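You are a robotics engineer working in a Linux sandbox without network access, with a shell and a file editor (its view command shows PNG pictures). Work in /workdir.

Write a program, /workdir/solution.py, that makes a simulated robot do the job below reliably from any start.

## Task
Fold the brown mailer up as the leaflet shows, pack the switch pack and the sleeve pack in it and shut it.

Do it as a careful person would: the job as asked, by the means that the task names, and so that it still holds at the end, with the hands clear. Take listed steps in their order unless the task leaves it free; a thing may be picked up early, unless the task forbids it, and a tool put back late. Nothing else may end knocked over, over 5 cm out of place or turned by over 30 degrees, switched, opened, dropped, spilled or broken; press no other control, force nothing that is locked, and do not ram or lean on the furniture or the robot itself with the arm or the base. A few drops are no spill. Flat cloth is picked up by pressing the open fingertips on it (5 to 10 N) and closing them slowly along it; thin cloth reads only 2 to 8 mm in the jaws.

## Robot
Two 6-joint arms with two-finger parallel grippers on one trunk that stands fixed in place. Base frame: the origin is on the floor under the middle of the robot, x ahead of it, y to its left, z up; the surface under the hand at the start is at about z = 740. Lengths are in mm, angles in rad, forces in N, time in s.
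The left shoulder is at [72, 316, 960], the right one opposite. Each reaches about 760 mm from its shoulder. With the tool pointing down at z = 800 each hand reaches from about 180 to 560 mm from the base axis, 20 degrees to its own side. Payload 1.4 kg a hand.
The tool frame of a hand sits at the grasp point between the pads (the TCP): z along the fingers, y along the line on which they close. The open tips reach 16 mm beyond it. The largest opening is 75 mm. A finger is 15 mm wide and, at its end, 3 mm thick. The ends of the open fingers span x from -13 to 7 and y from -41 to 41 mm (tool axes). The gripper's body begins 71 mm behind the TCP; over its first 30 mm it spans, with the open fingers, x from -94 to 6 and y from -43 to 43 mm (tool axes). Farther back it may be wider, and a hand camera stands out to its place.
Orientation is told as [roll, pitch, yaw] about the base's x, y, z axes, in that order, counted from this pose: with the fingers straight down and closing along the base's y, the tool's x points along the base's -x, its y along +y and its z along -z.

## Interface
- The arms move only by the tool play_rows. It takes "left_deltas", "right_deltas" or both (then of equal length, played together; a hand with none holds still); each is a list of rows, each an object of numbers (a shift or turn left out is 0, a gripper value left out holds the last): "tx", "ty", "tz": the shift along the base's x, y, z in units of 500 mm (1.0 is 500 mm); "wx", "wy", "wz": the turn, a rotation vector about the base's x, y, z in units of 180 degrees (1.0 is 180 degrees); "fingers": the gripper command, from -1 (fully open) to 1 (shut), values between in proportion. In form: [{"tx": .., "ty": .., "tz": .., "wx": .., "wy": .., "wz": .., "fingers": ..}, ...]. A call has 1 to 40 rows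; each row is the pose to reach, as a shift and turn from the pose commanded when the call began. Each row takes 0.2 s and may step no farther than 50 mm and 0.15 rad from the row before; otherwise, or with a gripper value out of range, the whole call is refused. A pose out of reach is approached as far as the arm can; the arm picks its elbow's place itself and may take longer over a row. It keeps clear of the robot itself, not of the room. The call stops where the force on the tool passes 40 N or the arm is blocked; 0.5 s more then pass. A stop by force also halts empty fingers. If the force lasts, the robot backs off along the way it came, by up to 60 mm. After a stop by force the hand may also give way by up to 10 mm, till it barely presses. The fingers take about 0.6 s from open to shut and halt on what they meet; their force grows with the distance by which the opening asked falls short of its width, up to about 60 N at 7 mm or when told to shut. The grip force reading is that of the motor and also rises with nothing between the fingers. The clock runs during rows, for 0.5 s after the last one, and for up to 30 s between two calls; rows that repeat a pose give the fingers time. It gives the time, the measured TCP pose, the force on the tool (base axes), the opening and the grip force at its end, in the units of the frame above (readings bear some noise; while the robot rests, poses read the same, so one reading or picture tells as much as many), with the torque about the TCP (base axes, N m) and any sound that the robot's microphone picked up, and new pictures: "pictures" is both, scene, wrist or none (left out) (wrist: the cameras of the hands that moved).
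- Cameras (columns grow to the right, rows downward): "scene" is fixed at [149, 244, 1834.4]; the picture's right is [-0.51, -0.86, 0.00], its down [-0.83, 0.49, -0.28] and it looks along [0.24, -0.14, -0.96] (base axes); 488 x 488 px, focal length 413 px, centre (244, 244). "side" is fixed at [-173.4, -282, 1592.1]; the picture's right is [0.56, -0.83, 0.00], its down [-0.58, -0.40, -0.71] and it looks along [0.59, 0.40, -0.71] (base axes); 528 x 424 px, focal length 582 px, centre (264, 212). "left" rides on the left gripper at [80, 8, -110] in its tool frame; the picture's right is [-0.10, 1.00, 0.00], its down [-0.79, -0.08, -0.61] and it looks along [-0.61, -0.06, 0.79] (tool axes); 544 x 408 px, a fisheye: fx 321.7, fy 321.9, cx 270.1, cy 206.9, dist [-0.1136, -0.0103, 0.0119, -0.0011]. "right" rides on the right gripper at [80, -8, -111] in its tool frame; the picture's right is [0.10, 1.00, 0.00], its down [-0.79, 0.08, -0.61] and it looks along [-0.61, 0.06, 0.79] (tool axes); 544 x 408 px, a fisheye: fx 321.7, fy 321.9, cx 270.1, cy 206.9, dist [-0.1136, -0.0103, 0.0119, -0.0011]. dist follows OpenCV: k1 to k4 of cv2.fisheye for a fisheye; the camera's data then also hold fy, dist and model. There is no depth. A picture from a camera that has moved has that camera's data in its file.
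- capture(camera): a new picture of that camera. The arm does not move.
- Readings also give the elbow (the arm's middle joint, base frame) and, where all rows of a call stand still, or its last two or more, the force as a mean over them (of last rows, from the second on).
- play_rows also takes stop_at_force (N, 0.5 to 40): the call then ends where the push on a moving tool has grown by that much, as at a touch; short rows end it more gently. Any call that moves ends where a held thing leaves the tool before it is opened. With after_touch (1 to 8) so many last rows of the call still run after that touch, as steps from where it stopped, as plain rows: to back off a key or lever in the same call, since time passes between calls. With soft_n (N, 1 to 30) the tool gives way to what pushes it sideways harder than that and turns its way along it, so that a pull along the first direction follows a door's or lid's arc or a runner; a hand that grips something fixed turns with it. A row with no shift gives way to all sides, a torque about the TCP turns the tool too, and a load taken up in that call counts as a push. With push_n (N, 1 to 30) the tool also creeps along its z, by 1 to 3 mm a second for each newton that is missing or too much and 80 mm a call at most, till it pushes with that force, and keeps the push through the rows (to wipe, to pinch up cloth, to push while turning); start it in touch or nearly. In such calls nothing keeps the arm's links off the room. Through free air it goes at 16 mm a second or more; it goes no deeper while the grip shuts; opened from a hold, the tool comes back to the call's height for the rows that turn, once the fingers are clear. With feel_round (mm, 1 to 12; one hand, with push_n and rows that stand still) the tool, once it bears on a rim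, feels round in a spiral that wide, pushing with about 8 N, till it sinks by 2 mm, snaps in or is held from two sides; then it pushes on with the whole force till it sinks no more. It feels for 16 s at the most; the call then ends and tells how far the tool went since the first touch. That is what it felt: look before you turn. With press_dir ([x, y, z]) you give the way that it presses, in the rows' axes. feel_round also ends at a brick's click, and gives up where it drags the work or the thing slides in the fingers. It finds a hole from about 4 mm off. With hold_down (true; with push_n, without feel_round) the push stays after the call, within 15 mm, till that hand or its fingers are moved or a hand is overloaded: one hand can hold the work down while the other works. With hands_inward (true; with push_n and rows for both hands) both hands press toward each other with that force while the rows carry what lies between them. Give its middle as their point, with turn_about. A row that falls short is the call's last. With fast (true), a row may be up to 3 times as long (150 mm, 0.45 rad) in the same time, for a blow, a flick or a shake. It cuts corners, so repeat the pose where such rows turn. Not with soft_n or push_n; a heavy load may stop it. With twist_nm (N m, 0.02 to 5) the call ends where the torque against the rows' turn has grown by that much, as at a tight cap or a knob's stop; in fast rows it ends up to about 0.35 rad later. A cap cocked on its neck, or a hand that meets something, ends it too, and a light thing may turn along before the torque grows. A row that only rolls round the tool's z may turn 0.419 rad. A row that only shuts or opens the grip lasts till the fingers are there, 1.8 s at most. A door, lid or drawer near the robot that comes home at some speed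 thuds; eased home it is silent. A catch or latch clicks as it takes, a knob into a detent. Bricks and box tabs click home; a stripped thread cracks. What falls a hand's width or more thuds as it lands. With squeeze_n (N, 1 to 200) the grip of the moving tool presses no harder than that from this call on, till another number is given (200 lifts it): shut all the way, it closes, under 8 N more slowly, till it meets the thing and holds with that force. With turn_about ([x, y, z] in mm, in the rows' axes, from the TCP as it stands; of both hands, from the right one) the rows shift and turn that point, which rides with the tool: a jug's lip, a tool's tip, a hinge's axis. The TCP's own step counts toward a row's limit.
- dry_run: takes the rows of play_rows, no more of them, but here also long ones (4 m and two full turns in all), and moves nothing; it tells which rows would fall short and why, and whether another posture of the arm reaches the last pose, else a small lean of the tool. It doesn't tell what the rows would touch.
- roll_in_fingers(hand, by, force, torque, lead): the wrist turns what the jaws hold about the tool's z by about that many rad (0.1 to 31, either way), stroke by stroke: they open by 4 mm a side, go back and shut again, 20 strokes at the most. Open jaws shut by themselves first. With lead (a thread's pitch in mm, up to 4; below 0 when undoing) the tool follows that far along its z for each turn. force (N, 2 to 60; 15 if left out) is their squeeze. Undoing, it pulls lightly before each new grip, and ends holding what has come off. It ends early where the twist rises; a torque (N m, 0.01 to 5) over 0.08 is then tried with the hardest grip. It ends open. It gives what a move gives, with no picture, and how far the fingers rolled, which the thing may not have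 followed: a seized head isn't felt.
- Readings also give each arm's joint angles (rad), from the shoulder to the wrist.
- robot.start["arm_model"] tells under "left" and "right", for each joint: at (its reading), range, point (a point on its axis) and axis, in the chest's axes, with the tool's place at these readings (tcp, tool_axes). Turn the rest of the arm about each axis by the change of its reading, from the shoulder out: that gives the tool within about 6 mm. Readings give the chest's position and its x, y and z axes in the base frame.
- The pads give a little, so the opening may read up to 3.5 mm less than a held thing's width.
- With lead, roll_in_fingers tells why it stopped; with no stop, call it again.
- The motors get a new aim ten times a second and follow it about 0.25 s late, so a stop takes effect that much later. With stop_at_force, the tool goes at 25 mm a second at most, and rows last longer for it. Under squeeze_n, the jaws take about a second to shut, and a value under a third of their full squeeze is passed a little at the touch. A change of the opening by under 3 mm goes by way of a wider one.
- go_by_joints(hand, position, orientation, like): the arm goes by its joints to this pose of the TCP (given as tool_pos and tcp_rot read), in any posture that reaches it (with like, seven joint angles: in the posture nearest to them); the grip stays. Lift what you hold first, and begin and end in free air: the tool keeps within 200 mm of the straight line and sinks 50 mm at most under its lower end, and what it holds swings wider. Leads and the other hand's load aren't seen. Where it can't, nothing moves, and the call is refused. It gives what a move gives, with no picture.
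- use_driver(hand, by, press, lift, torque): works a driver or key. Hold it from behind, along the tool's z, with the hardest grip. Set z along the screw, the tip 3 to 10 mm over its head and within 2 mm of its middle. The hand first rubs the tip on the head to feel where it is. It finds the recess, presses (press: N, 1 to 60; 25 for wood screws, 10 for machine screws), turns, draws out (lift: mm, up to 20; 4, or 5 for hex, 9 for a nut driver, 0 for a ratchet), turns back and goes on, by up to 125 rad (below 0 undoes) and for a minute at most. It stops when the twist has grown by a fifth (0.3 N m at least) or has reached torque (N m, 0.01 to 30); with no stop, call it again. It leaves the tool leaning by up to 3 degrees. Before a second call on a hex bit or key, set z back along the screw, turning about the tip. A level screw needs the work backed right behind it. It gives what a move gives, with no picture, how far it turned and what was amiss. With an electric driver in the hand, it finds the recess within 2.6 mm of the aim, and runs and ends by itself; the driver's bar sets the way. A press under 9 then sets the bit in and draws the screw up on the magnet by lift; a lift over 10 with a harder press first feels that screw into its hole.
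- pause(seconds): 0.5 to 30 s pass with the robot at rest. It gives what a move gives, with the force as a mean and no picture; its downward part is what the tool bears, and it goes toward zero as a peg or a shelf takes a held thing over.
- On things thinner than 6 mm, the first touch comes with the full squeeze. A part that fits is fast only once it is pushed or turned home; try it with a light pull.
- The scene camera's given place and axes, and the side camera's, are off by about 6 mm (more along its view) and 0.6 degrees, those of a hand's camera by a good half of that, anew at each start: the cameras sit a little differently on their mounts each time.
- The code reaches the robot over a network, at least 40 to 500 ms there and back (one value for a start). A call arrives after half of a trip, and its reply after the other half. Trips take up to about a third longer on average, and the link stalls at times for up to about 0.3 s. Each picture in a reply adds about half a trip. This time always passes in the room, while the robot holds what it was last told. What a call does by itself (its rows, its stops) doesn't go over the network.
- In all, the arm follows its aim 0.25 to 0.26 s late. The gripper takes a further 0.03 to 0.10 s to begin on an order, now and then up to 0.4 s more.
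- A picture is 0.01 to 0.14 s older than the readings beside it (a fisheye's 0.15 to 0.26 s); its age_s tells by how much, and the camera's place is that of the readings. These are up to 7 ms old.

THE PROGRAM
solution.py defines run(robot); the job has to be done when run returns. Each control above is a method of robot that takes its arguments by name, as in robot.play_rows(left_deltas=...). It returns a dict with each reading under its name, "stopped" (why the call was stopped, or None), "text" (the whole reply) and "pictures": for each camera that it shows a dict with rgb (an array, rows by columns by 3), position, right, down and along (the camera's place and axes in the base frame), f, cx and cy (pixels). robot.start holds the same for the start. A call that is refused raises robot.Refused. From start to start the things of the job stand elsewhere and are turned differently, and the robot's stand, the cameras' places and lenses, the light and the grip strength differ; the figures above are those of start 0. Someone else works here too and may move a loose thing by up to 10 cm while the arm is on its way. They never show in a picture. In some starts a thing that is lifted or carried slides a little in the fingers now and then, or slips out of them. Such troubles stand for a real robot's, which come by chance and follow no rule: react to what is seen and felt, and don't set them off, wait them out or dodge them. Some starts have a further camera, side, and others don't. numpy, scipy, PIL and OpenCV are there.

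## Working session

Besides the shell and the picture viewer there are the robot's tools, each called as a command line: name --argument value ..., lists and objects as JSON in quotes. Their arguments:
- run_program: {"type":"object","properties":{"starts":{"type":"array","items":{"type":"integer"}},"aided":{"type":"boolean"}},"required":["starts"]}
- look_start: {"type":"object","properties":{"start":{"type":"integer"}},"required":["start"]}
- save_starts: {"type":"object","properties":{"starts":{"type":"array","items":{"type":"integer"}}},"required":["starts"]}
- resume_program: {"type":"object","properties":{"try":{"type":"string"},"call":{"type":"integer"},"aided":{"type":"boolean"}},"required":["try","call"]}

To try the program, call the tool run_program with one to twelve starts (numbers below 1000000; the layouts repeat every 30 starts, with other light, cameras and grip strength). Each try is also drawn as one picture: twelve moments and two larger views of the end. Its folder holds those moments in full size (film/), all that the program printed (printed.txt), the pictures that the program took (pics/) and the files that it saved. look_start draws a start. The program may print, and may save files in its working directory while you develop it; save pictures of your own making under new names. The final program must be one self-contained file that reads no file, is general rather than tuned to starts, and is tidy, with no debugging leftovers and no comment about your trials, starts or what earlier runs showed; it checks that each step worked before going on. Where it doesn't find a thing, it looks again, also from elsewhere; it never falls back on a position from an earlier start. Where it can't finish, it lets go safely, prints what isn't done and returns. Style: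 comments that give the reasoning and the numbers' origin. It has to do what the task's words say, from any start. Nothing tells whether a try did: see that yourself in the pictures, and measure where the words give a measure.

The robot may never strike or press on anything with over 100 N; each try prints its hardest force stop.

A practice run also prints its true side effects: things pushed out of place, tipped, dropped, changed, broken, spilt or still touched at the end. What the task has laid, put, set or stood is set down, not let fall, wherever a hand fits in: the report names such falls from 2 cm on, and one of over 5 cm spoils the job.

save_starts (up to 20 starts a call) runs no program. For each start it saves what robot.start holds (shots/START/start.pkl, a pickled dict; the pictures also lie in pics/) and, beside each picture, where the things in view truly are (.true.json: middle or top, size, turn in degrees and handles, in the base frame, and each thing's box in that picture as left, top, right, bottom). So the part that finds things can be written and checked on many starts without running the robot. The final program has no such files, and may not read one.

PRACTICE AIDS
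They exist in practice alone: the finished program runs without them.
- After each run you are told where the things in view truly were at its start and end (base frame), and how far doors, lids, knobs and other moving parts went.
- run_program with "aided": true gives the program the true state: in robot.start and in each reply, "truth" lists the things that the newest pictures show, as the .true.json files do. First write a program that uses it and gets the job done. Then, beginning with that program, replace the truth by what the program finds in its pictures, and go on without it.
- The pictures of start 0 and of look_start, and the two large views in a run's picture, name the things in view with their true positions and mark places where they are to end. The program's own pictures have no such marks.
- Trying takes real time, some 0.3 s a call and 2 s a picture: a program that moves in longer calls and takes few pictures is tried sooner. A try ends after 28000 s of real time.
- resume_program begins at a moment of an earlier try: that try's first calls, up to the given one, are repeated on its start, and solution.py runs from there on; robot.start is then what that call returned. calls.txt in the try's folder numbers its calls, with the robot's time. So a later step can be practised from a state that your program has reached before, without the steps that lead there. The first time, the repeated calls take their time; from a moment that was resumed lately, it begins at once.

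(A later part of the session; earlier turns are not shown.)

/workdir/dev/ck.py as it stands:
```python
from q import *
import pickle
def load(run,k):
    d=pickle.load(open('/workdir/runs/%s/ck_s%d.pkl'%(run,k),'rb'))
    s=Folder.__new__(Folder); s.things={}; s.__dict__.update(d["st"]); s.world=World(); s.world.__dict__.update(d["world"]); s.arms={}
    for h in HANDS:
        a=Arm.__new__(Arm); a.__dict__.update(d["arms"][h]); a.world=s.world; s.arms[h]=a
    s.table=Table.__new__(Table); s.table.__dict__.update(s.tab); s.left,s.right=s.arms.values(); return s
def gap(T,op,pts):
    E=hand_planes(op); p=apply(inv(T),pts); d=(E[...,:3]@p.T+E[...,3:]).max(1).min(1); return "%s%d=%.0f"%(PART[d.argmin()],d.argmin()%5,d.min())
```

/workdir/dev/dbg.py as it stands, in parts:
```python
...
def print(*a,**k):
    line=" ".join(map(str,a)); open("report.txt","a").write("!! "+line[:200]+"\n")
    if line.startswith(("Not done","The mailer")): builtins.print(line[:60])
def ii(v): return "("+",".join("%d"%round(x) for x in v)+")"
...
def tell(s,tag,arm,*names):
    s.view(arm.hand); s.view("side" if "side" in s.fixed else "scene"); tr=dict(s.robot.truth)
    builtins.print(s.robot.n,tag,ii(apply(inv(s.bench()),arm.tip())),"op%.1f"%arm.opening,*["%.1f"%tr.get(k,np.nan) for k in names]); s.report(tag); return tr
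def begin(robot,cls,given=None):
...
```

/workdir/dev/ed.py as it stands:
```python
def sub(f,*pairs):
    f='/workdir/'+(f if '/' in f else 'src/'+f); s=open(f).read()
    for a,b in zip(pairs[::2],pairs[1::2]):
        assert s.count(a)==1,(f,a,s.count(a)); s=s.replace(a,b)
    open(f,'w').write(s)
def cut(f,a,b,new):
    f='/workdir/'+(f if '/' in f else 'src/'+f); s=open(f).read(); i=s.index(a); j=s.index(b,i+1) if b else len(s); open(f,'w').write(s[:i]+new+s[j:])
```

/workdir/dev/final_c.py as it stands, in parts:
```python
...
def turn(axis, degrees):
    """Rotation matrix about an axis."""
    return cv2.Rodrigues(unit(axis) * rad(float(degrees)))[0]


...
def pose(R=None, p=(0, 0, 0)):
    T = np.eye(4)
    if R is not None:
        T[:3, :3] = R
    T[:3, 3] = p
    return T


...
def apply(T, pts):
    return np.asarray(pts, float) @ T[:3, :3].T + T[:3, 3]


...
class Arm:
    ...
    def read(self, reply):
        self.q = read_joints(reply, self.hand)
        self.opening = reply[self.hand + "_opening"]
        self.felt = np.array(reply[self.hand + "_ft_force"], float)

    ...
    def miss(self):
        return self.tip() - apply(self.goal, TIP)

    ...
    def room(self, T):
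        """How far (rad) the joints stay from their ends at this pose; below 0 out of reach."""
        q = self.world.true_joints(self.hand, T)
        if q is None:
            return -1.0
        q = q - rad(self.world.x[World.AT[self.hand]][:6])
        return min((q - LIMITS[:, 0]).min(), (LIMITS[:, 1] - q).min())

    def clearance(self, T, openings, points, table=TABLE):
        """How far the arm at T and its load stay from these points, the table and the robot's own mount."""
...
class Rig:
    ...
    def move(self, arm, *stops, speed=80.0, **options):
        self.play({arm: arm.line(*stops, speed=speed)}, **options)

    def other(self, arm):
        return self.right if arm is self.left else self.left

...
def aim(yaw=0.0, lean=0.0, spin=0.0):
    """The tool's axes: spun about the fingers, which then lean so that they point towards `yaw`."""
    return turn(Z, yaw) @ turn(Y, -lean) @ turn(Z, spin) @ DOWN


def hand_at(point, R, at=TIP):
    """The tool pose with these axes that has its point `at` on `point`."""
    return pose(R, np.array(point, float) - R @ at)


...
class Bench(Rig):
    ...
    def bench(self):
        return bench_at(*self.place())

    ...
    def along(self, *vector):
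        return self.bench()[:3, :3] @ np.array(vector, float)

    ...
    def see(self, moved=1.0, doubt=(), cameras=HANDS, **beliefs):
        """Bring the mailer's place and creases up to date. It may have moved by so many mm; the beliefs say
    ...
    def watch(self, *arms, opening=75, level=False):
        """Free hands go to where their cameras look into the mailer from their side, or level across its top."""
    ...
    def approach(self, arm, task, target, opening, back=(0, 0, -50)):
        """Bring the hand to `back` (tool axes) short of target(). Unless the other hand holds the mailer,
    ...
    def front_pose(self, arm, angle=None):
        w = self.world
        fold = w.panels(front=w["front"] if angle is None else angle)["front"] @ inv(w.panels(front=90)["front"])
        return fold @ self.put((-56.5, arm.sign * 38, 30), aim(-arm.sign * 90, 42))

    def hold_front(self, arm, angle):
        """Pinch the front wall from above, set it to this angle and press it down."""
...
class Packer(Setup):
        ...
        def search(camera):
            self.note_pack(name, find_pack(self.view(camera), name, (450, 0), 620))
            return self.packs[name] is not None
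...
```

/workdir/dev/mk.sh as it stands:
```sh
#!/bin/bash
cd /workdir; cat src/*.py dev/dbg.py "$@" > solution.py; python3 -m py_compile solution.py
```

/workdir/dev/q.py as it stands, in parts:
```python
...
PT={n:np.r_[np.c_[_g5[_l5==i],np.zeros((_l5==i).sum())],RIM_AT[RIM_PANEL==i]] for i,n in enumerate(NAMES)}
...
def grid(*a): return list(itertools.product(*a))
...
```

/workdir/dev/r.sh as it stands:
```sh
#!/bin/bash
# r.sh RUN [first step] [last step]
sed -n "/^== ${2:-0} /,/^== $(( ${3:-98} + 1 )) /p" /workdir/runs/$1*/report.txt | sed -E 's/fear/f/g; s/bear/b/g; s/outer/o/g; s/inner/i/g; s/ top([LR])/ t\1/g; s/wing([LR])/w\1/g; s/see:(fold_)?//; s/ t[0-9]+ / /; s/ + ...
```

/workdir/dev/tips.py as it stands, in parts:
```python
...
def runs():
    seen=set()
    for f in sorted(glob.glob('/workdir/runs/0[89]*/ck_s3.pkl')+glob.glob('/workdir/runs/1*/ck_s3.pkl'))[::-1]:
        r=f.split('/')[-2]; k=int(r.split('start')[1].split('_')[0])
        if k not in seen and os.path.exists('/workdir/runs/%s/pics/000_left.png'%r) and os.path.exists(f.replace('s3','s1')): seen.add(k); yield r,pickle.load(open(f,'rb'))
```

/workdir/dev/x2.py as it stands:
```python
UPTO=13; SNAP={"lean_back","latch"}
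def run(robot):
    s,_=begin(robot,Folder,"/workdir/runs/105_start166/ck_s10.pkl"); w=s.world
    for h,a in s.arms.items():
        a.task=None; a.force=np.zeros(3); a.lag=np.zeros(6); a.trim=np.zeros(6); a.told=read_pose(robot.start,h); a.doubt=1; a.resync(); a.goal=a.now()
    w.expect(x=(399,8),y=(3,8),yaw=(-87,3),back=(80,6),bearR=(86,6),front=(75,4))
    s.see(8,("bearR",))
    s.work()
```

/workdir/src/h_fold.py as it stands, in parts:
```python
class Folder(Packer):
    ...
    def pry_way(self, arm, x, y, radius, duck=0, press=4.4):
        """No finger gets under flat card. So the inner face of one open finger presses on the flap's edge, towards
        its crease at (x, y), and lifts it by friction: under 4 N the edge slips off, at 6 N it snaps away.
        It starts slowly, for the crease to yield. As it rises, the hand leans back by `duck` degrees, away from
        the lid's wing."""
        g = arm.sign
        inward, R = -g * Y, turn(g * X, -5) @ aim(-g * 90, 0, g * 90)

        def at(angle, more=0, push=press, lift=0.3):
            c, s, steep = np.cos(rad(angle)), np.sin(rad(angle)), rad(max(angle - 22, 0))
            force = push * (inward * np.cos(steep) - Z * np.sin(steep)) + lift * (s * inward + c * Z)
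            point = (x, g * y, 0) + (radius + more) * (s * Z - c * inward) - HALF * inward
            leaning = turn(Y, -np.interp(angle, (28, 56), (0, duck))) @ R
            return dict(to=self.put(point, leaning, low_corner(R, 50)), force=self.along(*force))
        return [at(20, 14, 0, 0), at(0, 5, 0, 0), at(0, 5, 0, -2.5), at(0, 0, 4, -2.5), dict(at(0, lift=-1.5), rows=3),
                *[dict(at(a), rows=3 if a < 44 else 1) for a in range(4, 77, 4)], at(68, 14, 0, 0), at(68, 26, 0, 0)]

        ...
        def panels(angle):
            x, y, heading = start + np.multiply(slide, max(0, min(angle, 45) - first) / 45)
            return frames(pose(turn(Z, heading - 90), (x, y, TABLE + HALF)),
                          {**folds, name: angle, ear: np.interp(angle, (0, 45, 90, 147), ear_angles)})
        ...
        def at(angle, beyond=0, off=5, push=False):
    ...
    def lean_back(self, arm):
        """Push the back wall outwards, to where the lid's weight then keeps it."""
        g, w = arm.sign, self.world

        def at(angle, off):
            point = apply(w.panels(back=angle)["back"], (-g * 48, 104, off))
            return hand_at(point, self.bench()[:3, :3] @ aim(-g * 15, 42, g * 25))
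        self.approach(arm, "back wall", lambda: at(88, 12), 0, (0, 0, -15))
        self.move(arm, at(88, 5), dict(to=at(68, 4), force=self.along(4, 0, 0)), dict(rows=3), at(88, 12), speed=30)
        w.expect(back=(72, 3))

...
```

resume_program --try "104_start166" --call 229 --aided true

```text
start 166: the program ran to its end; ended at 765 s after 96 calls; force stops 0; side effects: none; picture: runs/110_start166/film.png
truly, at the start (base frame, mm): brown mailer middle [485.0, 55.0, 742.0], turned 30.0 degrees; switch pack middle [375.0, -273.0, 749.0], turned -75.0 degrees; brown mailer inside top [483.0, 58.0, 743.0], turned 30.0 degrees; sleeve pack middle [466.0, 409.0, 748.0], turned -170.0 degrees; brown mailer left inner wall middle [319.0, -40.0, 742.0], turned to -0.0 degrees (shut 90.0, open 0.0); brown mailer left wall top middle [348.0, -24.0, 742.0], turned to -0.0 degrees (shut 90.0, open 0.0); brown mailer left outer wall middle [377.0, -7.0, 742.0], turned to -0.0 degrees (shut 90.0, open 0.0); brown mailer left front ear middle [428.0, -77.0, 742.0], turned to -0.0 degrees (shut 90.0, open 0.0); brown mailer left back ear middle [342.0, 72.0, 742.0], turned to -0.0 degrees (shut 90.0, open 0.0); brown mailer front wall middle [528.0, -21.0, 742.0], turned to -0.0 degrees (shut 90.0, open 0.0); brown mailer left lid wing middle [308.0, 153.0, 742.0], turned to -0.0 degrees (shut 90.0, open 0.0); brown mailer back wall middle [441.0, 130.0, 742.0], turned to -0.0 degrees (shut 90.0, open 0.0); brown mailer tuck flap middle [358.0, 275.0, 741.0], turned to 0.0 degrees (shut 90.0, open 0.0); brown mailer lid middle [399.0, 204.0, 742.0], turned to 0.0 degrees (shut 90.0, open 0.0); brown mailer right front ear middle [627.0, 38.0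, 742.0], turned to -0.0 degrees (shut 90.0, open 0.0); brown mailer right outer wall middle [592.0, 116.0, 742.0], turned to -0.0 degrees (shut 90.0, open 0.0)
truly, at the end (base frame, mm): brown mailer middle [427.0, -1.0, 741.0], turned -90.0 degrees; switch pack middle [389.0, -375.0, 749.0], turned -1.0 degrees; brown mailer inside top [431.0, -1.0, 743.0], turned -90.0 degrees; sleeve pack middle [466.0, 409.0, 748.0], turned -170.0 degrees; scrap tray middle [505.0, -540.0, 754.0], turned -90.0 degrees; brown mailer left inner wall middle [427.0, 190.0, 742.0], turned to 0.0 degrees (shut 90.0, open 0.0); rusty switch middle [410.0, -650.0, 744.0], turned -85.0 degrees; brown mailer left wall top middle [427.0, 157.0, 742.0], turned to -0.1 degrees (shut 90.0, open 0.0); brown mailer left outer wall middle [427.0, 123.0, 742.0], turned to 0.1 degrees (shut 90.0, open 0.0); brown mailer left lid wing middle [498.0, 102.0, 857.0], turned to -18.9 degrees (shut 90.0, open 0.0); brown mailer left front ear middle [396.0, 87.0, 771.0], turned to 94.0 degrees (shut 90.0, open 0.0); brown mailer right wall top middle [427.0, -91.0, 802.0], turned to 92.7 degrees (shut 90.0, open 0.0); brown mailer right lid wing middle [491.0, -106.0, 858.0], turned to -0.6 degrees (shut 90.0, open 0.0); brown mailer right outer wall middle [427.0, -95.0, 772.0], turned to 89.5 degrees (shut 90.0, open 0.0); brown mailer left back ear middle [461.0, 91.0, 772.0], turned to 83.4 degrees (shut 90.0, open 0.0); brown mailer right inner wall middle [427.0, -88.0, 772.0], turned to 86.6 degrees (shut 90.0, open 0.0)
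truly, parts that move: brown mailer left inner wall turns from 90 (shut) to 0 (open) degrees: -0 at the start, -0 to 0.1 on the way, 0 at the end; brown mailer left wall top turns from 90 (shut) to 0 (open) degrees: -0 at the start, -0.1 to -0 on the way, -0.1 at the end; brown mailer left outer wall turns from 90 (shut) to 0 (open) degrees: -0 at the start, -0 to 0.8 on the way, 0.1 at the end; brown mailer left front ear turns from 90 (shut) to 0 (open) degrees: -0 at the start, -0 to 94.2 on the way, 94 at the end; brown mailer left back ear turns from 90 (shut) to 0 (open) degrees: -0 at the start, -0 to 83.6 on the way, 83.4 at the end; brown mailer front wall turns from 90 (shut) to 0 (open) degrees: -0 at the start, -0 to 90 on the way, 90 at the end; brown mailer left lid wing turns from 90 (shut) to 0 (open) degrees: -0 at the start, -19.1 to -0 on the way, -18.9 at the end; brown mailer back wall turns from 90 (shut) to 0 (open) degrees: -0 at the start, -0 to 90.1 on the way, 86.5 at the end
Not done: fold the left side wall; pack the switch pack; pac
```

```bash
cd /workdir; head -3 runs/110*/report.txt; bash dev/r.sh 110 10 13
```

```text
!! resumed /workdir/runs/105_start166/ck_s10.pkl mismatch 236.9
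237 t0 see:run 0.93 | 394,-0,2 e(-4,6,0) bearR=67/85 fearL=94/86 sw(389,-375,749),0
== 10 fold the right back ear
== 10 fold the right back ear
245 ear 0.95 394,-1,2 e(-4,5,0) back=86 bR=67/85 fL=94/86
249 lean_back R (46,-47,50) m(0,1,0) op0.0 394,-1,2 e(-4,5,0) back=65
254 top R (46,-64,35) m(1,-2,2) op0.0 394,-1,2 e(-4,5,0) bR=146
258 ear 0.93 392,-1,3 e(-6,4,1) bR=87/85 fL=94/85
ck 259 t601
== 11 fold the right front ear
268 drag 0.95 421,-0,0 e(-4,5,0) fL=94/87
275 ear 0.91 422,0,0 e(-5,5,1) back=70 fL=94/87
279 top R (-41,-63,31) m(0,-2,-1) op0.0 422,0,0 e(-5,5,0) fR=154
283 ear 0.93 423,-0,-0 e(-4,4,-0) fL=94/87 fR=92/87
ck 284 t658
== 12 fold the right side wall
287 side 0.82 422,-1,0 e(-5,3,1) fL=94/87 fR=92/87 front=89
289 pry 0.93 423,-1,0 e(-4,3,1) fL=94/87 fR=92/87
292 pry 0.97 423,-1,0 e(-4,2,0) fL=94/87 fR=92/87
294 pry 0.93 423,-0,0 e(-4,3,0) fL=94/87 fR=92/87
297 pry 0.97 424,0,0 e(-3,2,0) fL=94/87 fR=92/87 tR=24
304 right_back 0.86 423,2,0 e(-4,4,0) back=87 fL=94/87 fR=92/87
309 latch R (-4,-91,14) m(3,-2,1) op8.4 423,2,0 e(-4,3,0) fR=90 iR=111 oR=90 tR=69
312 latch R (-4,-90,13) m(3,-1,0) op9.4 423,2,0 e(-4,3,0) iR=102 tR=78
315 latch R (-4,-90,13) m(3,-1,0) op8.7 423,2,0 e(-4,3,0) 
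!!    # 316 heard: click, click
318 latch R (-9,-91,7) m(-2,0,-3) op11.6 423,2,0 e(-4,3,0) iR=99 tR=81
322 side 0.92 423,3,0 e(-4,4,0) fL=94/87 iR=98/94 tR=81/86
ck 327 t752
!! Not done: fold the left side wall; pack the switch pack; pack the sleeve pack; fold the tuck flap; fold the left wing; fold the right wing; crease the lid; shut the lid
```

```bash
cd /workdir/dev; python3 - <<'E'
from ck import *
S={a:load('105_start166',k) for k,a in ((10,'right'),(8,'left'))}
out=[]
for yaw,lean,spin in grid((0,15,30),(46,52,58),(25,45,65,90)):
    worst=(99,'')
    for a,s in S.items():
        w=s.world; arm=s.arms[a]; g=arm.sign; w['x'],w['y'],w['yaw']=395,0,-90
        o=s.other(arm); oth=other(o.hand,s.front_pose(o,75),2)
        for ang,off,bk in ((88,12,-15),(88,5,0),(68,4,0)):
            T=hand_at(apply(w.panels(back=ang)["back"], (-g * 48, 104, off)), s.bench()[:3, :3] @ aim(-g * yaw, lean, g * spin))@pose(None,(0,0,bk))
            F=w.panels(back=ang,front=75,**{'bear'+arm.tag:90})
            for n in ('bear'+arm.tag,'fear'+arm.tag,'lid','tuck','front'):
                t=gap(T,0,apply(F[n],PT[n])); worst=min(worst,(int(t.split('=')[1]),n+t))
            worst=min(worst,(round(arm.clearance(T,[0],oth)-15),'arm'),(round(arm.room(T)*100-10),'room'))
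    out.append((worst,(yaw,lean,spin)))
for o in sorted(out,reverse=True)[:6]: print(o)
E
```

```text
((4, 'lidf+0=4'), (30, 52, 65))
((3, 'lidf+0=3'), (30, 46, 65))
((2, 'frontcam3=2'), (30, 58, 65))
((1, 'tuckbody0=1'), (0, 46, 25))
((1, 'frontcam3=1'), (15, 52, 45))
((0, 'lidf+3=0'), (15, 46, 25))
```

```bash
cd /workdir/dev; python3 - <<'E'
from ed import *
sub('h_fold.py','(-g * 48, 104, off)','(-g * 48, 99, off)','aim(-g * 15, 42, g * 25)','aim(-g * 30, 51, g * 65)','force=self.along(4, 0, 0)), dict(rows=3), at(88, 12)','force=self.along(6, 0, 0)), dict(rows=3), at(88, 12)')
sub('dev/x2.py','UPTO=13','UPTO=11')
E
bash mk.sh dev/x2.py
```

```text
(no output)
```

resume_program --try "104_start166" --call 229 --aided true

```text
start 166: the program ran to its end; ended at 617 s after 28 calls; force stops 0; side effects: none; picture: runs/111_start166/film.png
truly, at the start (base frame, mm): brown mailer middle [485.0, 55.0, 742.0], turned 30.0 degrees; switch pack middle [375.0, -273.0, 749.0], turned -75.0 degrees; brown mailer inside top [483.0, 58.0, 743.0], turned 30.0 degrees; sleeve pack middle [466.0, 409.0, 748.0], turned -170.0 degrees; brown mailer left inner wall middle [319.0, -40.0, 742.0], turned to -0.0 degrees (shut 90.0, open 0.0); brown mailer left wall top middle [348.0, -24.0, 742.0], turned to -0.0 degrees (shut 90.0, open 0.0); brown mailer left outer wall middle [377.0, -7.0, 742.0], turned to -0.0 degrees (shut 90.0, open 0.0); brown mailer left front ear middle [428.0, -77.0, 742.0], turned to -0.0 degrees (shut 90.0, open 0.0); brown mailer left back ear middle [342.0, 72.0, 742.0], turned to -0.0 degrees (shut 90.0, open 0.0); brown mailer front wall middle [528.0, -21.0, 742.0], turned to -0.0 degrees (shut 90.0, open 0.0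); brown mailer left lid wing middle [308.0, 153.0, 742.0], turned to -0.0 degrees (shut 90.0, open 0.0); brown mailer back wall middle [441.0, 130.0, 742.0], turned to -0.0 degrees (shut 90.0, open 0.0); brown mailer tuck flap middle [358.0, 275.0, 741.0], turned to 0.0 degrees (shut 90.0, open 0.0); brown mailer lid middle [399.0, 204.0, 742.0], turned to 0.0 degrees (shut 90.0, open 0.0); brown mailer right front ear middle [627.0, 38.0, 742.0], turned to -0.0 degrees (shut 90.0, open 0.0); brown mailer right outer wall middle [592.0, 116.0, 742.0], turned to -0.0 degrees (shut 90.0, open 0.0)
truly, at the end (base frame, mm): brown mailer middle [398.0, -6.0, 741.0], turned -88.0 degrees; switch pack middle [389.0, -375.0, 749.0], turned -1.0 degrees; brown mailer inside top [402.0, -6.0, 743.0], turned -88.0 degrees; sleeve pack middle [466.0, 409.0, 748.0], turned -170.0 degrees; brown mailer left inner wall middle [391.0, 185.0, 742.0], turned to 0.1 degrees (shut 90.0, open 0.0); brown mailer right inner wall middle [404.0, -197.0, 742.0], turned to 0.1 degrees (shut 90.0, open 0.0); scrap tray middle [505.0, -540.0, 754.0], turned -90.0 degrees; rusty switch middle [410.0, -650.0, 744.0], turned -85.0 degrees; brown mailer left wall top middle [392.0, 152.0, 742.0], turned to -0.1 degrees (shut 90.0, open 0.0); brown mailer right wall top middle [403.0, -164.0, 742.0], turned to -0.2 degrees (shut 90.0, open 0.0); brown mailer right front ear middle [335.0, -123.0, 769.0], turned to -4.5 degrees (shut 90.0, open 0.0); brown mailer left outer wall middle [394.0, 118.0, 742.0], turned to 0.4 degrees (shut 90.0, open 0.0); brown mailer right outer wall middle [401.0, -130.0, 742.0], turned to 0.2 degrees (shut 90.0, open 0.0); brown mailer left front ear middle [355.0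, 81.0, 776.0], turned to 94.1 degrees (shut 90.0, open 0.0); brown mailer left lid wing middle [503.0, 101.0, 846.0], turned to -19.1 degrees (shut 90.0, open 0.0); brown mailer left back ear middle [440.0, 88.0, 778.0], turned to 83.5 degrees (shut 90.0, open 0.0)
truly, parts that move: brown mailer left inner wall turns from 90 (shut) to 0 (open) degrees: -0 at the start, -0 to 0.1 on the way, 0.1 at the end; brown mailer left wall top turns from 90 (shut) to 0 (open) degrees: -0 at the start, -0.1 to -0 on the way, -0.1 at the end; brown mailer left outer wall turns from 90 (shut) to 0 (open) degrees: -0 at the start, -0 to 0.6 on the way, 0.4 at the end; brown mailer left front ear turns from 90 (shut) to 0 (open) degrees: -0 at the start, -0 to 94.1 on the way, 94.1 at the end; brown mailer left back ear turns from 90 (shut) to 0 (open) degrees: -0 at the start, -0 to 83.6 on the way, 83.5 at the end; brown mailer front wall turns from 90 (shut) to 0 (open) degrees: -0 at the start, -0 to 76 on the way, 75.1 at the end; brown mailer left lid wing turns from 90 (shut) to 0 (open) degrees: -0 at the start, -19.1 to -0 on the way, -19.1 at the end; brown mailer back wall turns from 90 (shut) to 0 (open) degrees: -0 at the start, -0 to 86.1 on the way, 66.9 at the end
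Not done: fold the right front ear; fold the right side wall
```

```bash
cd /workdir; bash dev/r.sh 111 10 13
```

```text
== 10 fold the right back ear
245 ear 0.95 393,-1,2 e(-4,6,0) back=86 bR=67/85 fL=94/86
249 lean_back R (46,-48,45) m(0,0,1) op0.0 393,-1,2 e(-4,5,0) back=65
254 top R (46,-63,36) m(1,-2,2) op0.0 393,-1,2 e(-4,5,0) bR=146
258 ear 0.93 392,-1,3 e(-6,5,1) bR=87/85 fL=94/86
ck 259 t603
!! Not done: fold the right front ear; fold the right side wall; fold the left side wall; pack the switch pack; pack the sleeve pack; fold the tuck flap; fold the left wing; fold the right wing; creas
```

```bash
cd /workdir/dev; python3 - <<'E'
from ed import *
sub('h_fold.py','to=at(68, 4)','to=at(71, 4)')
import glob,re,collections
C=collections.defaultdict(list)
for d in sorted(glob.glob('/workdir/runs/09[3-9]*/')+glob.glob('/workdir/runs/1*/')):
    try: t=open(d+'report.txt').read()
    except: continue
    for blk in t.split('== ')[1:]:
        k=int(blk.split()[0]); n=blk.count('see:pry')//2
        if n: C[k].append((n,d.split('start')[1][:-1]))
for k,v in C.items(): print(k,sorted(collections.Counter(n for n,_ in v).items()),[x for x in v if x[0]>2])
E
sed -n '/^== 12 /,/^== 13 /p' ../runs/103_start140/report.txt | cut -c1-110 | head -22
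```

```text
5 [(1, 9), (2, 30), (16, 1)] [(16, '145')]
6 [(1, 38)] []
10 [(1, 1), (2, 1), (5, 1)] [(5, '125')]
11 [(1, 2), (2, 1)] []
12 [(1, 8), (2, 23), (3, 5), (5, 1)] [(3, '104'), (3, '109'), (3, '111'), (3, '112'), (3, '130'), (5, '140')]
13 [(1, 25), (2, 7), (3, 3)] [(3, '105'), (3, '130'), (3, '131')]
== 12 fold the right side wall
278 t598 see:fold_side 0.88 | 414,-6,1 e(5,-9,-1) fearL=93/84 fearR=92/86 front=89
280 t602 see:pry 0.94 | 415,-4,0 e(6,-7,-2) fearL=93/84 fearR=92/86
283 t614 see:pry 0.95 | 416,-4,1 e(7,-7,-1) fearL=93/84 fearR=92/86
285 t617 see:pry 0.94 | 414,-3,1 e(5,-6,-1) fearL=93/84 fearR=92/86
288 t628 see:pry 0.95 | 416,-4,1 e(7,-7,-1) fearL=93/84 fearR=92/86
290 t631 see:pry 0.93 | 415,-4,1 e(6,-7,-1) fearL=93/84 fearR=92/86
293 t643 see:pry 0.95 | 415,-4,1 e(5,-8,-1) fearL=93/84 fearR=92/86
295 t646 see:pry 0.92 | 415,-3,1 e(5,-7,-1) fearL=93/84 fearR=92/86
298 t657 see:pry 0.95 | 416,-3,1 e(6,-7,-2) fearL=93/84 fearR=92/86
!! fold the right side wall: the flap does not come up
304 t667 see:recover 0.80 | 416,-3,1 e(6,-7,-2) fearL=93/84 fearR=92/86
312 t677 see:fold_side 0.92 | 417,-4,1 e(5,-8,-1) fearL=93/84 fearR=92/86
314 t680 see:pry 0.93 | 417,-3,1 e(5,-7,-1) fearL=93/84 fearR=92/86
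317 t692 see:pry 0.96 | 418,-3,1 e(6,-7,-2) fearL=93/84 fearR=92/86 topR=25
324 t707 see:right_back 0.85 | 419,-4,1 e(7,-8,-2) back=87 fearL=92/84 fearR=92/86
!!    # 330 heard: click, click
334 t739 see:fold_side 0.86 | 419,-5,1 e(6,-8,-2) fearL=92/84 innerR=98/94 outerR=90 topR=81/86
ck 339 t750
== 13 fold the left side wall
```

```bash
cd /workdir/dev; cat > prys.py <<'E'
import glob,re,collections,numpy as np,sys
np.set_printoptions(precision=1,suppress=True,linewidth=200)
R=[]
for d in sorted(sum((glob.glob('/workdir/runs/%s*/'%p) for p in sys.argv[1:]),[])):
    try: t=open(d+'report.txt').read(); J=open(d+'joints.txt').read().split('\n')
    except: continue
    for blk in t.split('== ')[1:]:
        k=int(blk.split()[0])
        if k not in (12,13): continue
        L=[l for l in blk.split('\n') if 'see:pry' in l]
        for i,(a,b) in enumerate(zip(L[::2],L[1::2])):
            n=int(a.split()[0])+1; j=[l for l in J if l.startswith('%3d '%n)]
            if not j: continue
            f={p.split()[0]:np.array(p.split()[1:],float) for p in j[0].split('|')[1:]}
            m=re.search(r'top[LR]=(-?\d+)',b); g=1 if k==12 else -1
            pa,pb=[np.array(x.split('|')[1].split()[0].split(','),float) for x in (a,b)]
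            R.append((k,i,int(m[1]) if m else 0,f['F']*(1,g,1),f['felt']*(1,g,1),f['miss']*(1,g,1),(pb-pa)*(1,g,g),d.split('start')[1][:-1]))
for k in (12,13):
    for i in range(4):
        for ok in (0,1):
            S=[r for r in R if r[0]==k and r[1]==i and (r[2]>10)==ok]
            if S: print(k,i,ok,len(S),'F',np.mean([r[3] for r in S],0),'felt',np.mean([r[4] for r in S],0),np.std([r[4] for r in S],0),'miss',np.mean([r[5] for r in S],0),np.std([r[5] for r in S],0),'shift',np.mean([r[6] for r in S],0),sorted(r[2] for r in S)[::4])
E
python3 prys.py 09[3-9] 1
```

```text
12 0 0 29 F [0. 0. 0.] felt [ 4.1 -2.7  0. ] [0.9 2.7 1.1] miss [  0.8  -6.6 -36.4] [ 0.8 11.8  0.9] shift [1.  0.4 0.2] [0, 0, 0, 0, 0, 3, 4, 5]
12 0 1 8 F [0. 0. 0.] felt [ 3.6 -4.4  0.8] [1.6 1.  0.6] miss [  1.8 -13.9 -36.9] [1.2 0.8 0.7] shift [1.  0.8 0.1] [19, 24]
12 1 0 6 F [0. 0. 0.] felt [ 4.8  0.2 -0.7] [1.1 1.9 1. ] miss [  0.5   6.8 -36.2] [1.2 9.3 1.2] shift [1.  0.5 0.2] [0, 0]
12 1 1 23 F [0. 0. 0.] felt [ 3.7 -3.7  0.6] [0.9 0.6 0.5] miss [  1.4 -10.1 -36.3] [0.7 2.2 0.8] shift [1.  0.5 0.1] [23, 24, 25, 25, 26, 27]
12 2 0 1 F [0. 0. 0.] felt [ 5.5  1.1 -1.9] [0. 0. 0.] miss [ -0.6  15.9 -34.3] [0. 0. 0.] shift [0. 0. 0.] [0]
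12 2 1 5 F [0. 0. 0.] felt [ 4.  -4.2  0.9] [0.7 0.6 0.5] miss [  1.3 -11.1 -37.1] [0.4 0.3 0.6] shift [1.2 0.8 0. ] [26, 27]
12 3 0 1 F [0. 0. 0.] felt [ 3.2  0.6 -0.5] [0. 0. 0.] miss [ -1.5  16.7 -34.2] [0. 0. 0.] shift [1. 0. 0.] [0]
13 0 0 8 F [0. 0. 0.] felt [ 3.6 -2.8  0.6] [1.  2.9 0.9] miss [  0.6  -9.7 -37. ] [ 1.1 10.6  1. ] shift [ 1.6 -0.2  0. ] [0, 0]
13 0 1 27 F [0. 0. 0.] felt [ 3.8 -3.8  0.7] [0.9 1.1 0.6] miss [  1.4 -12.9 -36.2] [1.  4.5 0.7] shift [ 1.6  0.5 -0. ] [18, 24, 25, 26, 26, 27, 28]
13 1 0 2 F [0. 0. 0.] felt [ 2.9  1.1 -0.6] [0.1 0.  0.3] miss [  1.8   5.3 -35.5] [2.2 3.8 0.5] shift [1.  0.5 0. ] [0]
13 1 1 8 F [0. 0. 0.] felt [ 3.3 -3.1  0.5] [1.3 1.4 0.8] miss [  1.4  -7.7 -36.3] [0.5 7.5 0.6] shift [1.2 0.6 0. ] [23, 26]
13 2 1 3 F [0. 0. 0.] felt [ 4.2 -3.9  1.1] [1.3 0.5 0.2] miss [  0.8 -12.5 -36.5] [1.4 0.4 0.3] shift [1.3 0.7 0. ] [28]
```

```bash
cd /workdir/dev; cat >> prys.py <<'E'
if len(sys.argv)==3:
  for k in (12,13): print(k,' '.join('%d:%.0f/%d'%(r[1],r[5][1],r[2]) for r in sorted(R,key=lambda r:r[5][1]) if r[0]==k))
E
python3 prys.py 09[3-9] 1 | tail -2; grep "^ck" ../runs/103_start140/report.txt | sed -n 12p; cat > x2.py <<'E'
def run(robot):
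    s,_=begin(robot,Folder); w=s.world; arm=s.right; crease=-7,157.6,63,22
    s.watch(arm); s.hold_front(s.left,89); s.see(3,cameras=(arm.hand,))
    for press in (4.4,4.6):
        s.approach(arm,"topR",lambda: s.pry_way(arm,*crease)[0]["to"],50,(0,0,-12)); s.see(2,cameras=(arm.hand,))
        way=s.pry_way(arm,*crease,press=press)
        for a,b in ((0,5),(5,7),(7,10),(10,14),(14,17),(17,20),(20,24),(24,26)):
            s.move(arm,*way[a:b]); tell(s,"%d"%(4*(b-5))+ii(arm.miss()),arm,"outerR","topR","innerR")
        arm.task=None
E
bash mk.sh dev/x2.py
```

```text
12 0:-16/0 0:-16/5 0:-16/0 0:-16/0 0:-16/0 0:-15/3 0:-15/4 0:-15/0 0:-15/0 0:-15/3 0:-15/4 0:-15/4 0:-15/0 0:-15/0 0:-15/24 0:-15/5 0:-15/19 0:-15/25 0:-15/4 0:-14/24 0:-14/0 0:-14/4 0:-14/3 1:-14/0 1:-13/25 0:-13/25 0:-13/25 1:-13/25 1:-13/24 0:-13/24 0:-13/24 1:-13/26 1:-12/24 1:-12/27 1:-12/25 1:-12/25 2:-12/27 1:-11/27 2:-11/26 4:-11/25 1:-11/24 1:-11/26 2:-11/26 2:-11/27 2:-11/27 1:-10/24 1:-10/28 1:-10/27 1:-9/25 1:-8/24 1:-8/25 1:-8/24 1:-8/25 1:-7/23 1:-7/26 1:-7/25 1:-7/24 0:8/0 0:8/0 0:9/0 0:9/0 0:9/0 1:9/0 1:9/0 0:10/0 0:10/0 0:10/0 1:11/0 0:11/0 1:11/0 0:13/0 1:14/0 2:16/0 3:17/0
13 0:-16/0 0:-16/3 0:-16/0 0:-16/4 0:-16/18 0:-15/0 0:-15/5 0:-15/20 0:-15/22 0:-15/27 0:-15/25 0:-15/92 0:-14/26 0:-14/27 0:-14/26 0:-14/28 0:-14/24 0:-14/26 0:-14/26 0:-14/25 0:-14/27 0:-14/27 0:-14/25 0:-13/24 0:-13/26 1:-13/24 1:-13/26 0:-13/24 0:-13/26 1:-13/27 2:-13/28 2:-13/28 0:-13/26 0:-13/27 0:-13/26 0:-13/26 2:-12/28 0:-12/25 1:-11/26 1:-10/26 1:-6/26 1:-6/23 1:2/0 0:7/0 1:9/0 0:10/90 0:10/0 1:11/90
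ck 274 t596
```

resume_program --try "103_start140" --call 274 --aided true

```text
start 140: the program ran to its end; ended at 640 s after 55 calls; force stops 0; side effects: sm box front is still touched; picture: runs/112_start140/film.png
truly, at the start (base frame, mm): brown mailer middle [412.0, -38.0, 742.0], turned -31.0 degrees; switch pack middle [489.0, -235.0, 749.0], turned -5.0 degrees; brown mailer inside top [414.0, -35.0, 743.0], turned -31.0 degrees; sleeve pack middle [613.0, 317.0, 748.0], turned 130.0 degrees; rusty switch middle [410.0, -650.0, 744.0], turned -85.0 degrees; scrap tray middle [505.0, -540.0, 754.0], turned -90.0 degrees; switch lead middle [555.0, -637.0, 742.0]; bright switch middle [550.0, -675.0, 744.0], turned -96.0 degrees; brown mailer left lid wing middle [412.0, 164.0, 742.0], turned to 0.0 degrees (shut 90.0, open 0.0); brown mailer right front ear middle [465.0, -171.0, 742.0], turned to -0.0 degrees (shut 90.0, open 0.0); brown mailer left back ear middle [358.0, 94.0, 742.0], turned to -0.0 degrees (shut 90.0, open 0.0)
truly, at the end (base frame, mm): brown mailer middle [410.0, 4.0, 742.0], turned -88.0 degrees; switch pack middle [549.0, -326.0, 749.0], turned 21.0 degrees; brown mailer inside top [414.0, 4.0, 743.0], turned -88.0 degrees; sleeve pack middle [529.0, 396.0, 748.0], turned 121.0 degrees; brown mailer left front ear middle [374.0, 91.0, 771.0], turned to 92.6 degrees (shut 90.0, open 0.0); brown mailer front wall middle [353.0, 1.0, 772.0], turned to 89.2 degrees (shut 90.0, open 0.0); brown mailer right inner wall middle [418.0, -183.0, 759.0], turned to 1.7 degrees (shut 90.0, open 0.0); brown mailer right wall top middle [416.0, -154.0, 743.0], turned to 27.2 degrees (shut 90.0, open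 0.0); brown mailer left outer wall middle [404.0, 128.0, 742.0], turned to 0.3 degrees (shut 90.0, open 0.0); brown mailer right front ear middle [382.0, -87.0, 771.0], turned to 91.9 degrees (shut 90.0, open 0.0); brown mailer left back ear middle [448.0, 97.0, 777.0], turned to 85.1 degrees (shut 90.0, open 0.0); brown mailer right outer wall middle [415.0, -120.0, 742.0], turned to 0.0 degrees (shut 90.0, open 0.0); brown mailer right back ear middle [456.0, -86.0, 777.0], turned to 85.5 degrees (shut 90.0, open 0.0); brown mailer right lid wing middle [508.0, -97.0, 852.0], turned to 0.2 degrees (shut 90.0, open 0.0); brown mailer left wall top middle [403.0, 161.0, 742.0], turned to -0.2 degrees (shut 90.0, open 0.0); brown mailer back wall middle [476.0, 6.0, 771.0], turned to 71.5 degrees (shut 90.0, open 0.0)
truly, parts that move: brown mailer left lid wing turns from 90 (shut) to 0 (open) degrees: 0 at the start, -33.8 to 0 on the way, -17 at the end; brown mailer right front ear turns from 90 (shut) to 0 (open) degrees: -0 at the start, -27.9 to 154 on the way, 91.9 at the end; brown mailer left back ear turns from 90 (shut) to 0 (open) degrees: -0 at the start, -21.3 to 143.2 on the way, 85.1 at the end; brown mailer left outer wall turns from 90 (shut) to 0 (open) degrees: -0.1 at the start, -0.1 to 3.3 on the way, 0.3 at the end; brown mailer back wall turns from 90 (shut) to 0 (open) degrees: -0.1 at the start, -0.1 to 146.8 on the way, 71.5 at the end; brown mailer left wall top turns from 90 (shut) to 0 (open) degrees: -0 at the start, -1 to 1.3 on the way, -0.2 at the end; brown mailer left inner wall turns from 90 (shut) to 0 (open) degrees: -0 at the start, -0 to 1.2 on the way, 0.1 at the end; brown mailer left front ear turns from 90 (shut) to 0 (open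) degrees: -0 at the start, -24 to 155 on the way, 92.6 at the end
282 0(-2,3,0) (-9,-192,3) op50.7 0.1 -0.2 0.1
285 8(-1,4,-1) (-7,-192,10) op50.7 2.5 1.1 0.8
288 20(-1,1,0) (-7,-190,24) op50.7 5.1 4.8 4.3
291 36(2,10,0) (-6,-168,40) op50.6 0.6 -0.4 -0.2
294 48(-1,22,0) (-9,-153,49) op50.6 0.6 -0.4 -0.2
297 60(-6,19,-1) (-14,-145,55) op50.6 0.6 -0.4 -0.2
300 76(-9,15,-2) (-16,-133,61) op50.6 0.6 -0.4 -0.2
303 84(-3,2,0) (-11,-164,84) op50.6 0.6 -0.4 -0.2
308 0(0,3,0) (-7,-192,3) op50.9 0.6 -0.4 -0.2
311 8(0,3,-1) (-7,-192,10) op50.9 2.6 1.1 0.8
314 20(0,3,3) (-6,-189,27) op50.9 5.0 6.6 6.1
317 36(1,0,0) (-6,-184,39) op50.9 6.9 11.5 11.0
320 48(2,-3,0) (-6,-178,48) op50.9 8.2 16.4 14.6
323 60(1,4,1) (-6,-160,57) op50.6 4.2 42.2 14.3
326 76(1,4,0) (-7,-144,63) op50.6 2.7 60.1 14.3
329 84(-1,-1,0) (-8,-167,84) op50.4 0.0 27.2 1.7
```

```bash
cd /workdir/dev; python3 - <<'E'
from ed import *
sub('h_fold.py','''        inward, R = -g * Y, turn(g * X, -5) @ aim(-g * 90, 0, g * 90)
''','''        inward, R = -g * Y, aim(-g * 90, 5, g * 90)
''','''            leaning = turn(Y, -np.interp(angle, (28, 56), (0, duck))) @ R
''','''            scoop = np.interp(angle, (4, 16, 44, 68), (5, 18, 18, 5)) if push else 5
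            leaning = turn(Y, -np.interp(angle, (28, 56), (0, duck))) @ aim(-g * 90, scoop, g * 90)
''')
from q import *
for g in (1,-1): print(abs(turn(g * X, -5) @ aim(-g * 90, 0, g * 90)-aim(-g*90,5,g*90)).max())
E
cat > x2.py <<'E'
def run(robot):
    s,_=begin(robot,Folder); w=s.world; arm=s.right; crease=-7,157.6,63,22
    s.watch(arm); s.hold_front(s.left,89); s.see(3,cameras=(arm.hand,))
    for press in (4.4,):
        s.approach(arm,"topR",lambda: s.pry_way(arm,*crease)[0]["to"],50,(0,0,-12)); s.see(2,cameras=(arm.hand,))
        way=s.pry_way(arm,*crease,press=press); builtins.print([round(arm.room(p["to"]),2) for p in way[::3]])
        for a,b in ((0,5),(5,7),(7,10),(10,14),(14,17),(17,20),(20,24),(24,26)):
            s.move(arm,*way[a:b]); tell(s,"%d"%(4*(b-5))+ii(arm.miss()),arm,"outerR","topR","innerR")
        arm.task=None
E
bash mk.sh dev/x2.py
```

```text
5.336750069161486e-18
5.336750069161486e-18
```

resume_program --try "103_start140" --call 274 --aided true

```text
start 140: the program ran to its end; ended at 620 s after 29 calls; force stops 0; side effects: sm box front is still touched; picture: runs/113_start140/film.png
truly, at the start (base frame, mm): brown mailer middle [412.0, -38.0, 742.0], turned -31.0 degrees; switch pack middle [489.0, -235.0, 749.0], turned -5.0 degrees; brown mailer inside top [414.0, -35.0, 743.0], turned -31.0 degrees; sleeve pack middle [613.0, 317.0, 748.0], turned 130.0 degrees; rusty switch middle [410.0, -650.0, 744.0], turned -85.0 degrees; scrap tray middle [505.0, -540.0, 754.0], turned -90.0 degrees; switch lead middle [555.0, -637.0, 742.0]; bright switch middle [550.0, -675.0, 744.0], turned -96.0 degrees; brown mailer left lid wing middle [412.0, 164.0, 742.0], turned to 0.0 degrees (shut 90.0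, open 0.0); brown mailer right front ear middle [465.0, -171.0, 742.0], turned to -0.0 degrees (shut 90.0, open 0.0); brown mailer left back ear middle [358.0, 94.0, 742.0], turned to -0.0 degrees (shut 90.0, open 0.0)
truly, at the end (base frame, mm): brown mailer middle [409.0, 3.0, 742.0], turned -88.0 degrees; switch pack middle [549.0, -326.0, 749.0], turned 21.0 degrees; brown mailer inside top [413.0, 3.0, 743.0], turned -88.0 degrees; sleeve pack middle [529.0, 396.0, 748.0], turned 121.0 degrees; brown mailer left front ear middle [374.0, 91.0, 771.0], turned to 92.6 degrees (shut 90.0, open 0.0); brown mailer front wall middle [352.0, 1.0, 772.0], turned to 89.1 degrees (shut 90.0, open 0.0); brown mailer right wall top middle [415.0, -155.0, 742.0], turned to 0.1 degrees (shut 90.0, open 0.0); brown mailer right inner wall middle [416.0, -188.0, 742.0], turned to 0.3 degrees (shut 90.0, open 0.0); brown mailer left outer wall middle [404.0, 127.0, 742.0], turned to 0.3 degrees (shut 90.0, open 0.0); brown mailer right front ear middle [380.0, -87.0, 771.0], turned to 91.9 degrees (shut 90.0, open 0.0); brown mailer right outer wall middle [414.0, -121.0, 742.0], turned to 0.0 degrees (shut 90.0, open 0.0); brown mailer left back ear middle [448.0, 97.0, 777.0], turned to 85.1 degrees (shut 90.0, open 0.0); brown mailer right back ear middle [454.0, -87.0, 777.0], turned to 85.5 degrees (shut 90.0, open 0.0); brown mailer right lid wing middle [507.0, -98.0, 852.0], turned to 0.2 degrees (shut 90.0, open 0.0); brown mailer left wall top middle [403.0, 161.0, 742.0], turned to -0.2 degrees (shut 90.0, open 0.0); brown mailer back wall middle [475.0, 5.0, 771.0], turned to 71.5 degrees (shut 90.0, open 0.0)
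truly, parts that move: brown mailer left lid wing turns from 90 (shut) to 0 (open) degrees: 0 at the start, -17 to 0 on the way, -17 at the end; brown mailer right front ear turns from 90 (shut) to 0 (open) degrees: -0 at the start, -0 to 92 on the way, 91.9 at the end; brown mailer left back ear turns from 90 (shut) to 0 (open) degrees: -0 at the start, -0 to 85.1 on the way, 85.1 at the end; brown mailer left front ear turns from 90 (shut) to 0 (open) degrees: 92.6 at the start, 92.6 to 92.6 on the way, 92.6 at the end; brown mailer front wall turns from 90 (shut) to 0 (open) degrees: 74.8 at the start, 74.8 to 89.1 on the way, 89.1 at the end; brown mailer left outer wall turns from 90 (shut) to 0 (open) degrees: 0.4 at the start, 0.3 to 0.4 on the way, 0.3 at the end; brown mailer left wall top turns from 90 (shut) to 0 (open) degrees: -0.2 at the start, -0.2 to -0.2 on the way, -0.2 at the end; brown mailer back wall turns from 90 (shut) to 0 (open) degrees: 71.5 at the start, 71.5 to 71.5 on the way, 71.5 at the end
[np.float64(0.88), np.float64(0.96), np.float64(0.95), np.float64(0.94), np.float64(0.99), np.float64(1.0), np.float64(0.84), np.float64(0.91), np.float64(0.92)]
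282 0(-2,3,0) (-8,-192,3) op50.6 0.1 -0.2 0.1
285 8(0,3,0) (-7,-192,12) op50.6 2.6 1.1 0.9
288 20(-1,2,1) (-8,-191,31) op50.6 5.7 4.6 4.2
291 36(-1,21,4) (-9,-164,49) op50.6 0.0 0.1 0.3
294 48(-5,19,2) (-13,-156,55) op50.6 0.0 0.1 0.3
297 60(-9,18,-3) (-17,-147,55) op50.6 0.0 0.1 0.3
300 76(-10,13,-7) (-18,-134,56) op50.6 0.0 0.1 0.3
303 84(-2,2,0) (-10,-165,85) op50.6 0.0 0.1 0.3
```

```bash
cd /workdir/dev; python3 - <<'E'
from ed import *
sub('h_fold.py','''            scoop = np.interp(angle, (4, 16, 44, 68), (5, 18, 18, 5)) if push else 5
            leaning = turn(Y, -np.interp(angle, (28, 56), (0, duck))) @ aim(-g * 90, scoop, g * 90)
''','''            leaning = turn(Y, -np.interp(angle, (28, 56), (0, duck))) @ R
''')
E
echo 0 > count.txt; cat > x2.py <<'E'
def run(robot):
    k=int(open("/workdir/dev/count.txt").read()); open("/workdir/dev/count.txt","w").write(str(k+1))
    s,_=begin(robot,Folder); w=s.world; arm=s.right; crease=-7,157.6,63,22
    s.watch(arm); s.hold_front(s.left,89); s.see(3,cameras=(arm.hand,))
    press,rows=[(5.5,3),(4.4,1),(6.5,2),(3.6,3)][k]
    s.approach(arm,"topR",lambda: s.pry_way(arm,*crease)[0]["to"],50,(0,0,-12)); s.see(2,cameras=(arm.hand,))
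    way=s.pry_way(arm,*crease,press=press)
    for p in way[5:15]: p["rows"]=rows
    s.move(arm,*way[:14]); tell(s,"%s %s "%(press,rows)+ii(arm.miss()),arm,"outerR","topR","innerR")
    s.move(arm,*way[14:]); tell(s,"end",arm,"outerR","topR","innerR")
E
bash mk.sh dev/x2.py
```

```text
(no output)
```

resume_program --try "103_start140" --call 274 --aided true

```text
start 140: the program ran to its end; ended at 614 s after 11 calls; force stops 0; side effects: sm box front is still touched; picture: runs/114_start140/film.png
truly, at the start (base frame, mm): brown mailer middle [412.0, -38.0, 742.0], turned -31.0 degrees; switch pack middle [489.0, -235.0, 749.0], turned -5.0 degrees; brown mailer inside top [414.0, -35.0, 743.0], turned -31.0 degrees; sleeve pack middle [613.0, 317.0, 748.0], turned 130.0 degrees; rusty switch middle [410.0, -650.0, 744.0], turned -85.0 degrees; scrap tray middle [505.0, -540.0, 754.0], turned -90.0 degrees; switch lead middle [555.0, -637.0, 742.0]; bright switch middle [550.0, -675.0, 744.0], turned -96.0 degrees; brown mailer left lid wing middle [412.0, 164.0, 742.0], turned to 0.0 degrees (shut 90.0, open 0.0); brown mailer right front ear middle [465.0, -171.0, 742.0], turned to -0.0 degrees (shut 90.0, open 0.0); brown mailer left back ear middle [358.0, 94.0, 742.0], turned to -0.0 degrees (shut 90.0, open 0.0)
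truly, at the end (base frame, mm): brown mailer middle [409.0, 3.0, 742.0], turned -88.0 degrees; switch pack middle [549.0, -326.0, 749.0], turned 21.0 degrees; brown mailer inside top [413.0, 3.0, 743.0], turned -88.0 degrees; sleeve pack middle [529.0, 396.0, 748.0], turned 121.0 degrees; brown mailer left front ear middle [374.0, 91.0, 771.0], turned to 92.6 degrees (shut 90.0, open 0.0); brown mailer front wall middle [352.0, 1.0, 772.0], turned to 89.0 degrees (shut 90.0, open 0.0); brown mailer right wall top middle [415.0, -154.0, 742.0], turned to -0.5 degrees (shut 90.0, open 0.0); brown mailer right inner wall middle [416.0, -188.0, 742.0], turned to -0.5 degrees (shut 90.0, open 0.0); brown mailer left outer wall middle [404.0, 127.0, 742.0], turned to 0.3 degrees (shut 90.0, open 0.0); brown mailer right front ear middle [380.0, -87.0, 771.0], turned to 91.9 degrees (shut 90.0, open 0.0); brown mailer right outer wall middle [414.0, -121.0, 742.0], turned to 0.5 degrees (shut 90.0, open 0.0); brown mailer left back ear middle [448.0, 97.0, 777.0], turned to 85.1 degrees (shut 90.0, open 0.0); brown mailer right back ear middle [455.0, -87.0, 777.0], turned to 85.5 degrees (shut 90.0, open 0.0); brown mailer right lid wing middle [507.0, -98.0, 852.0], turned to 0.2 degrees (shut 90.0, open 0.0); brown mailer left wall top middle [403.0, 161.0, 742.0], turned to -0.2 degrees (shut 90.0, open 0.0); brown mailer back wall middle [475.0, 6.0, 771.0], turned to 71.5 degrees (shut 90.0, open 0.0)
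truly, parts that move: brown mailer left lid wing turns from 90 (shut) to 0 (open) degrees: 0 at the start, -17 to 0 on the way, -17 at the end; brown mailer right front ear turns from 90 (shut) to 0 (open) degrees: -0 at the start, -0 to 92 on the way, 91.9 at the end; brown mailer left back ear turns from 90 (shut) to 0 (open) degrees: -0 at the start, -0 to 85.1 on the way, 85.1 at the end; brown mailer left front ear turns from 90 (shut) to 0 (open) degrees: 92.6 at the start, 92.6 to 92.6 on the way, 92.6 at the end; brown mailer front wall turns from 90 (shut) to 0 (open) degrees: 74.8 at the start, 74.8 to 89 on the way, 89 at the end; brown mailer left outer wall turns from 90 (shut) to 0 (open) degrees: 0.4 at the start, 0.3 to 0.4 on the way, 0.3 at the end; brown mailer left wall top turns from 90 (shut) to 0 (open) degrees: -0.2 at the start, -0.2 to -0.2 on the way, -0.2 at the end; brown mailer back wall turns from 90 (shut) to 0 (open) degrees: 71.5 at the start, 71.5 to 71.5 on the way, 71.5 at the end
282 5.5 3 (0,0,0) (-7,-184,39) op50.8 5.4 11.6 11.2
285 end (-10,-165,84) op50.1 0.5 -0.5 -0.5
```

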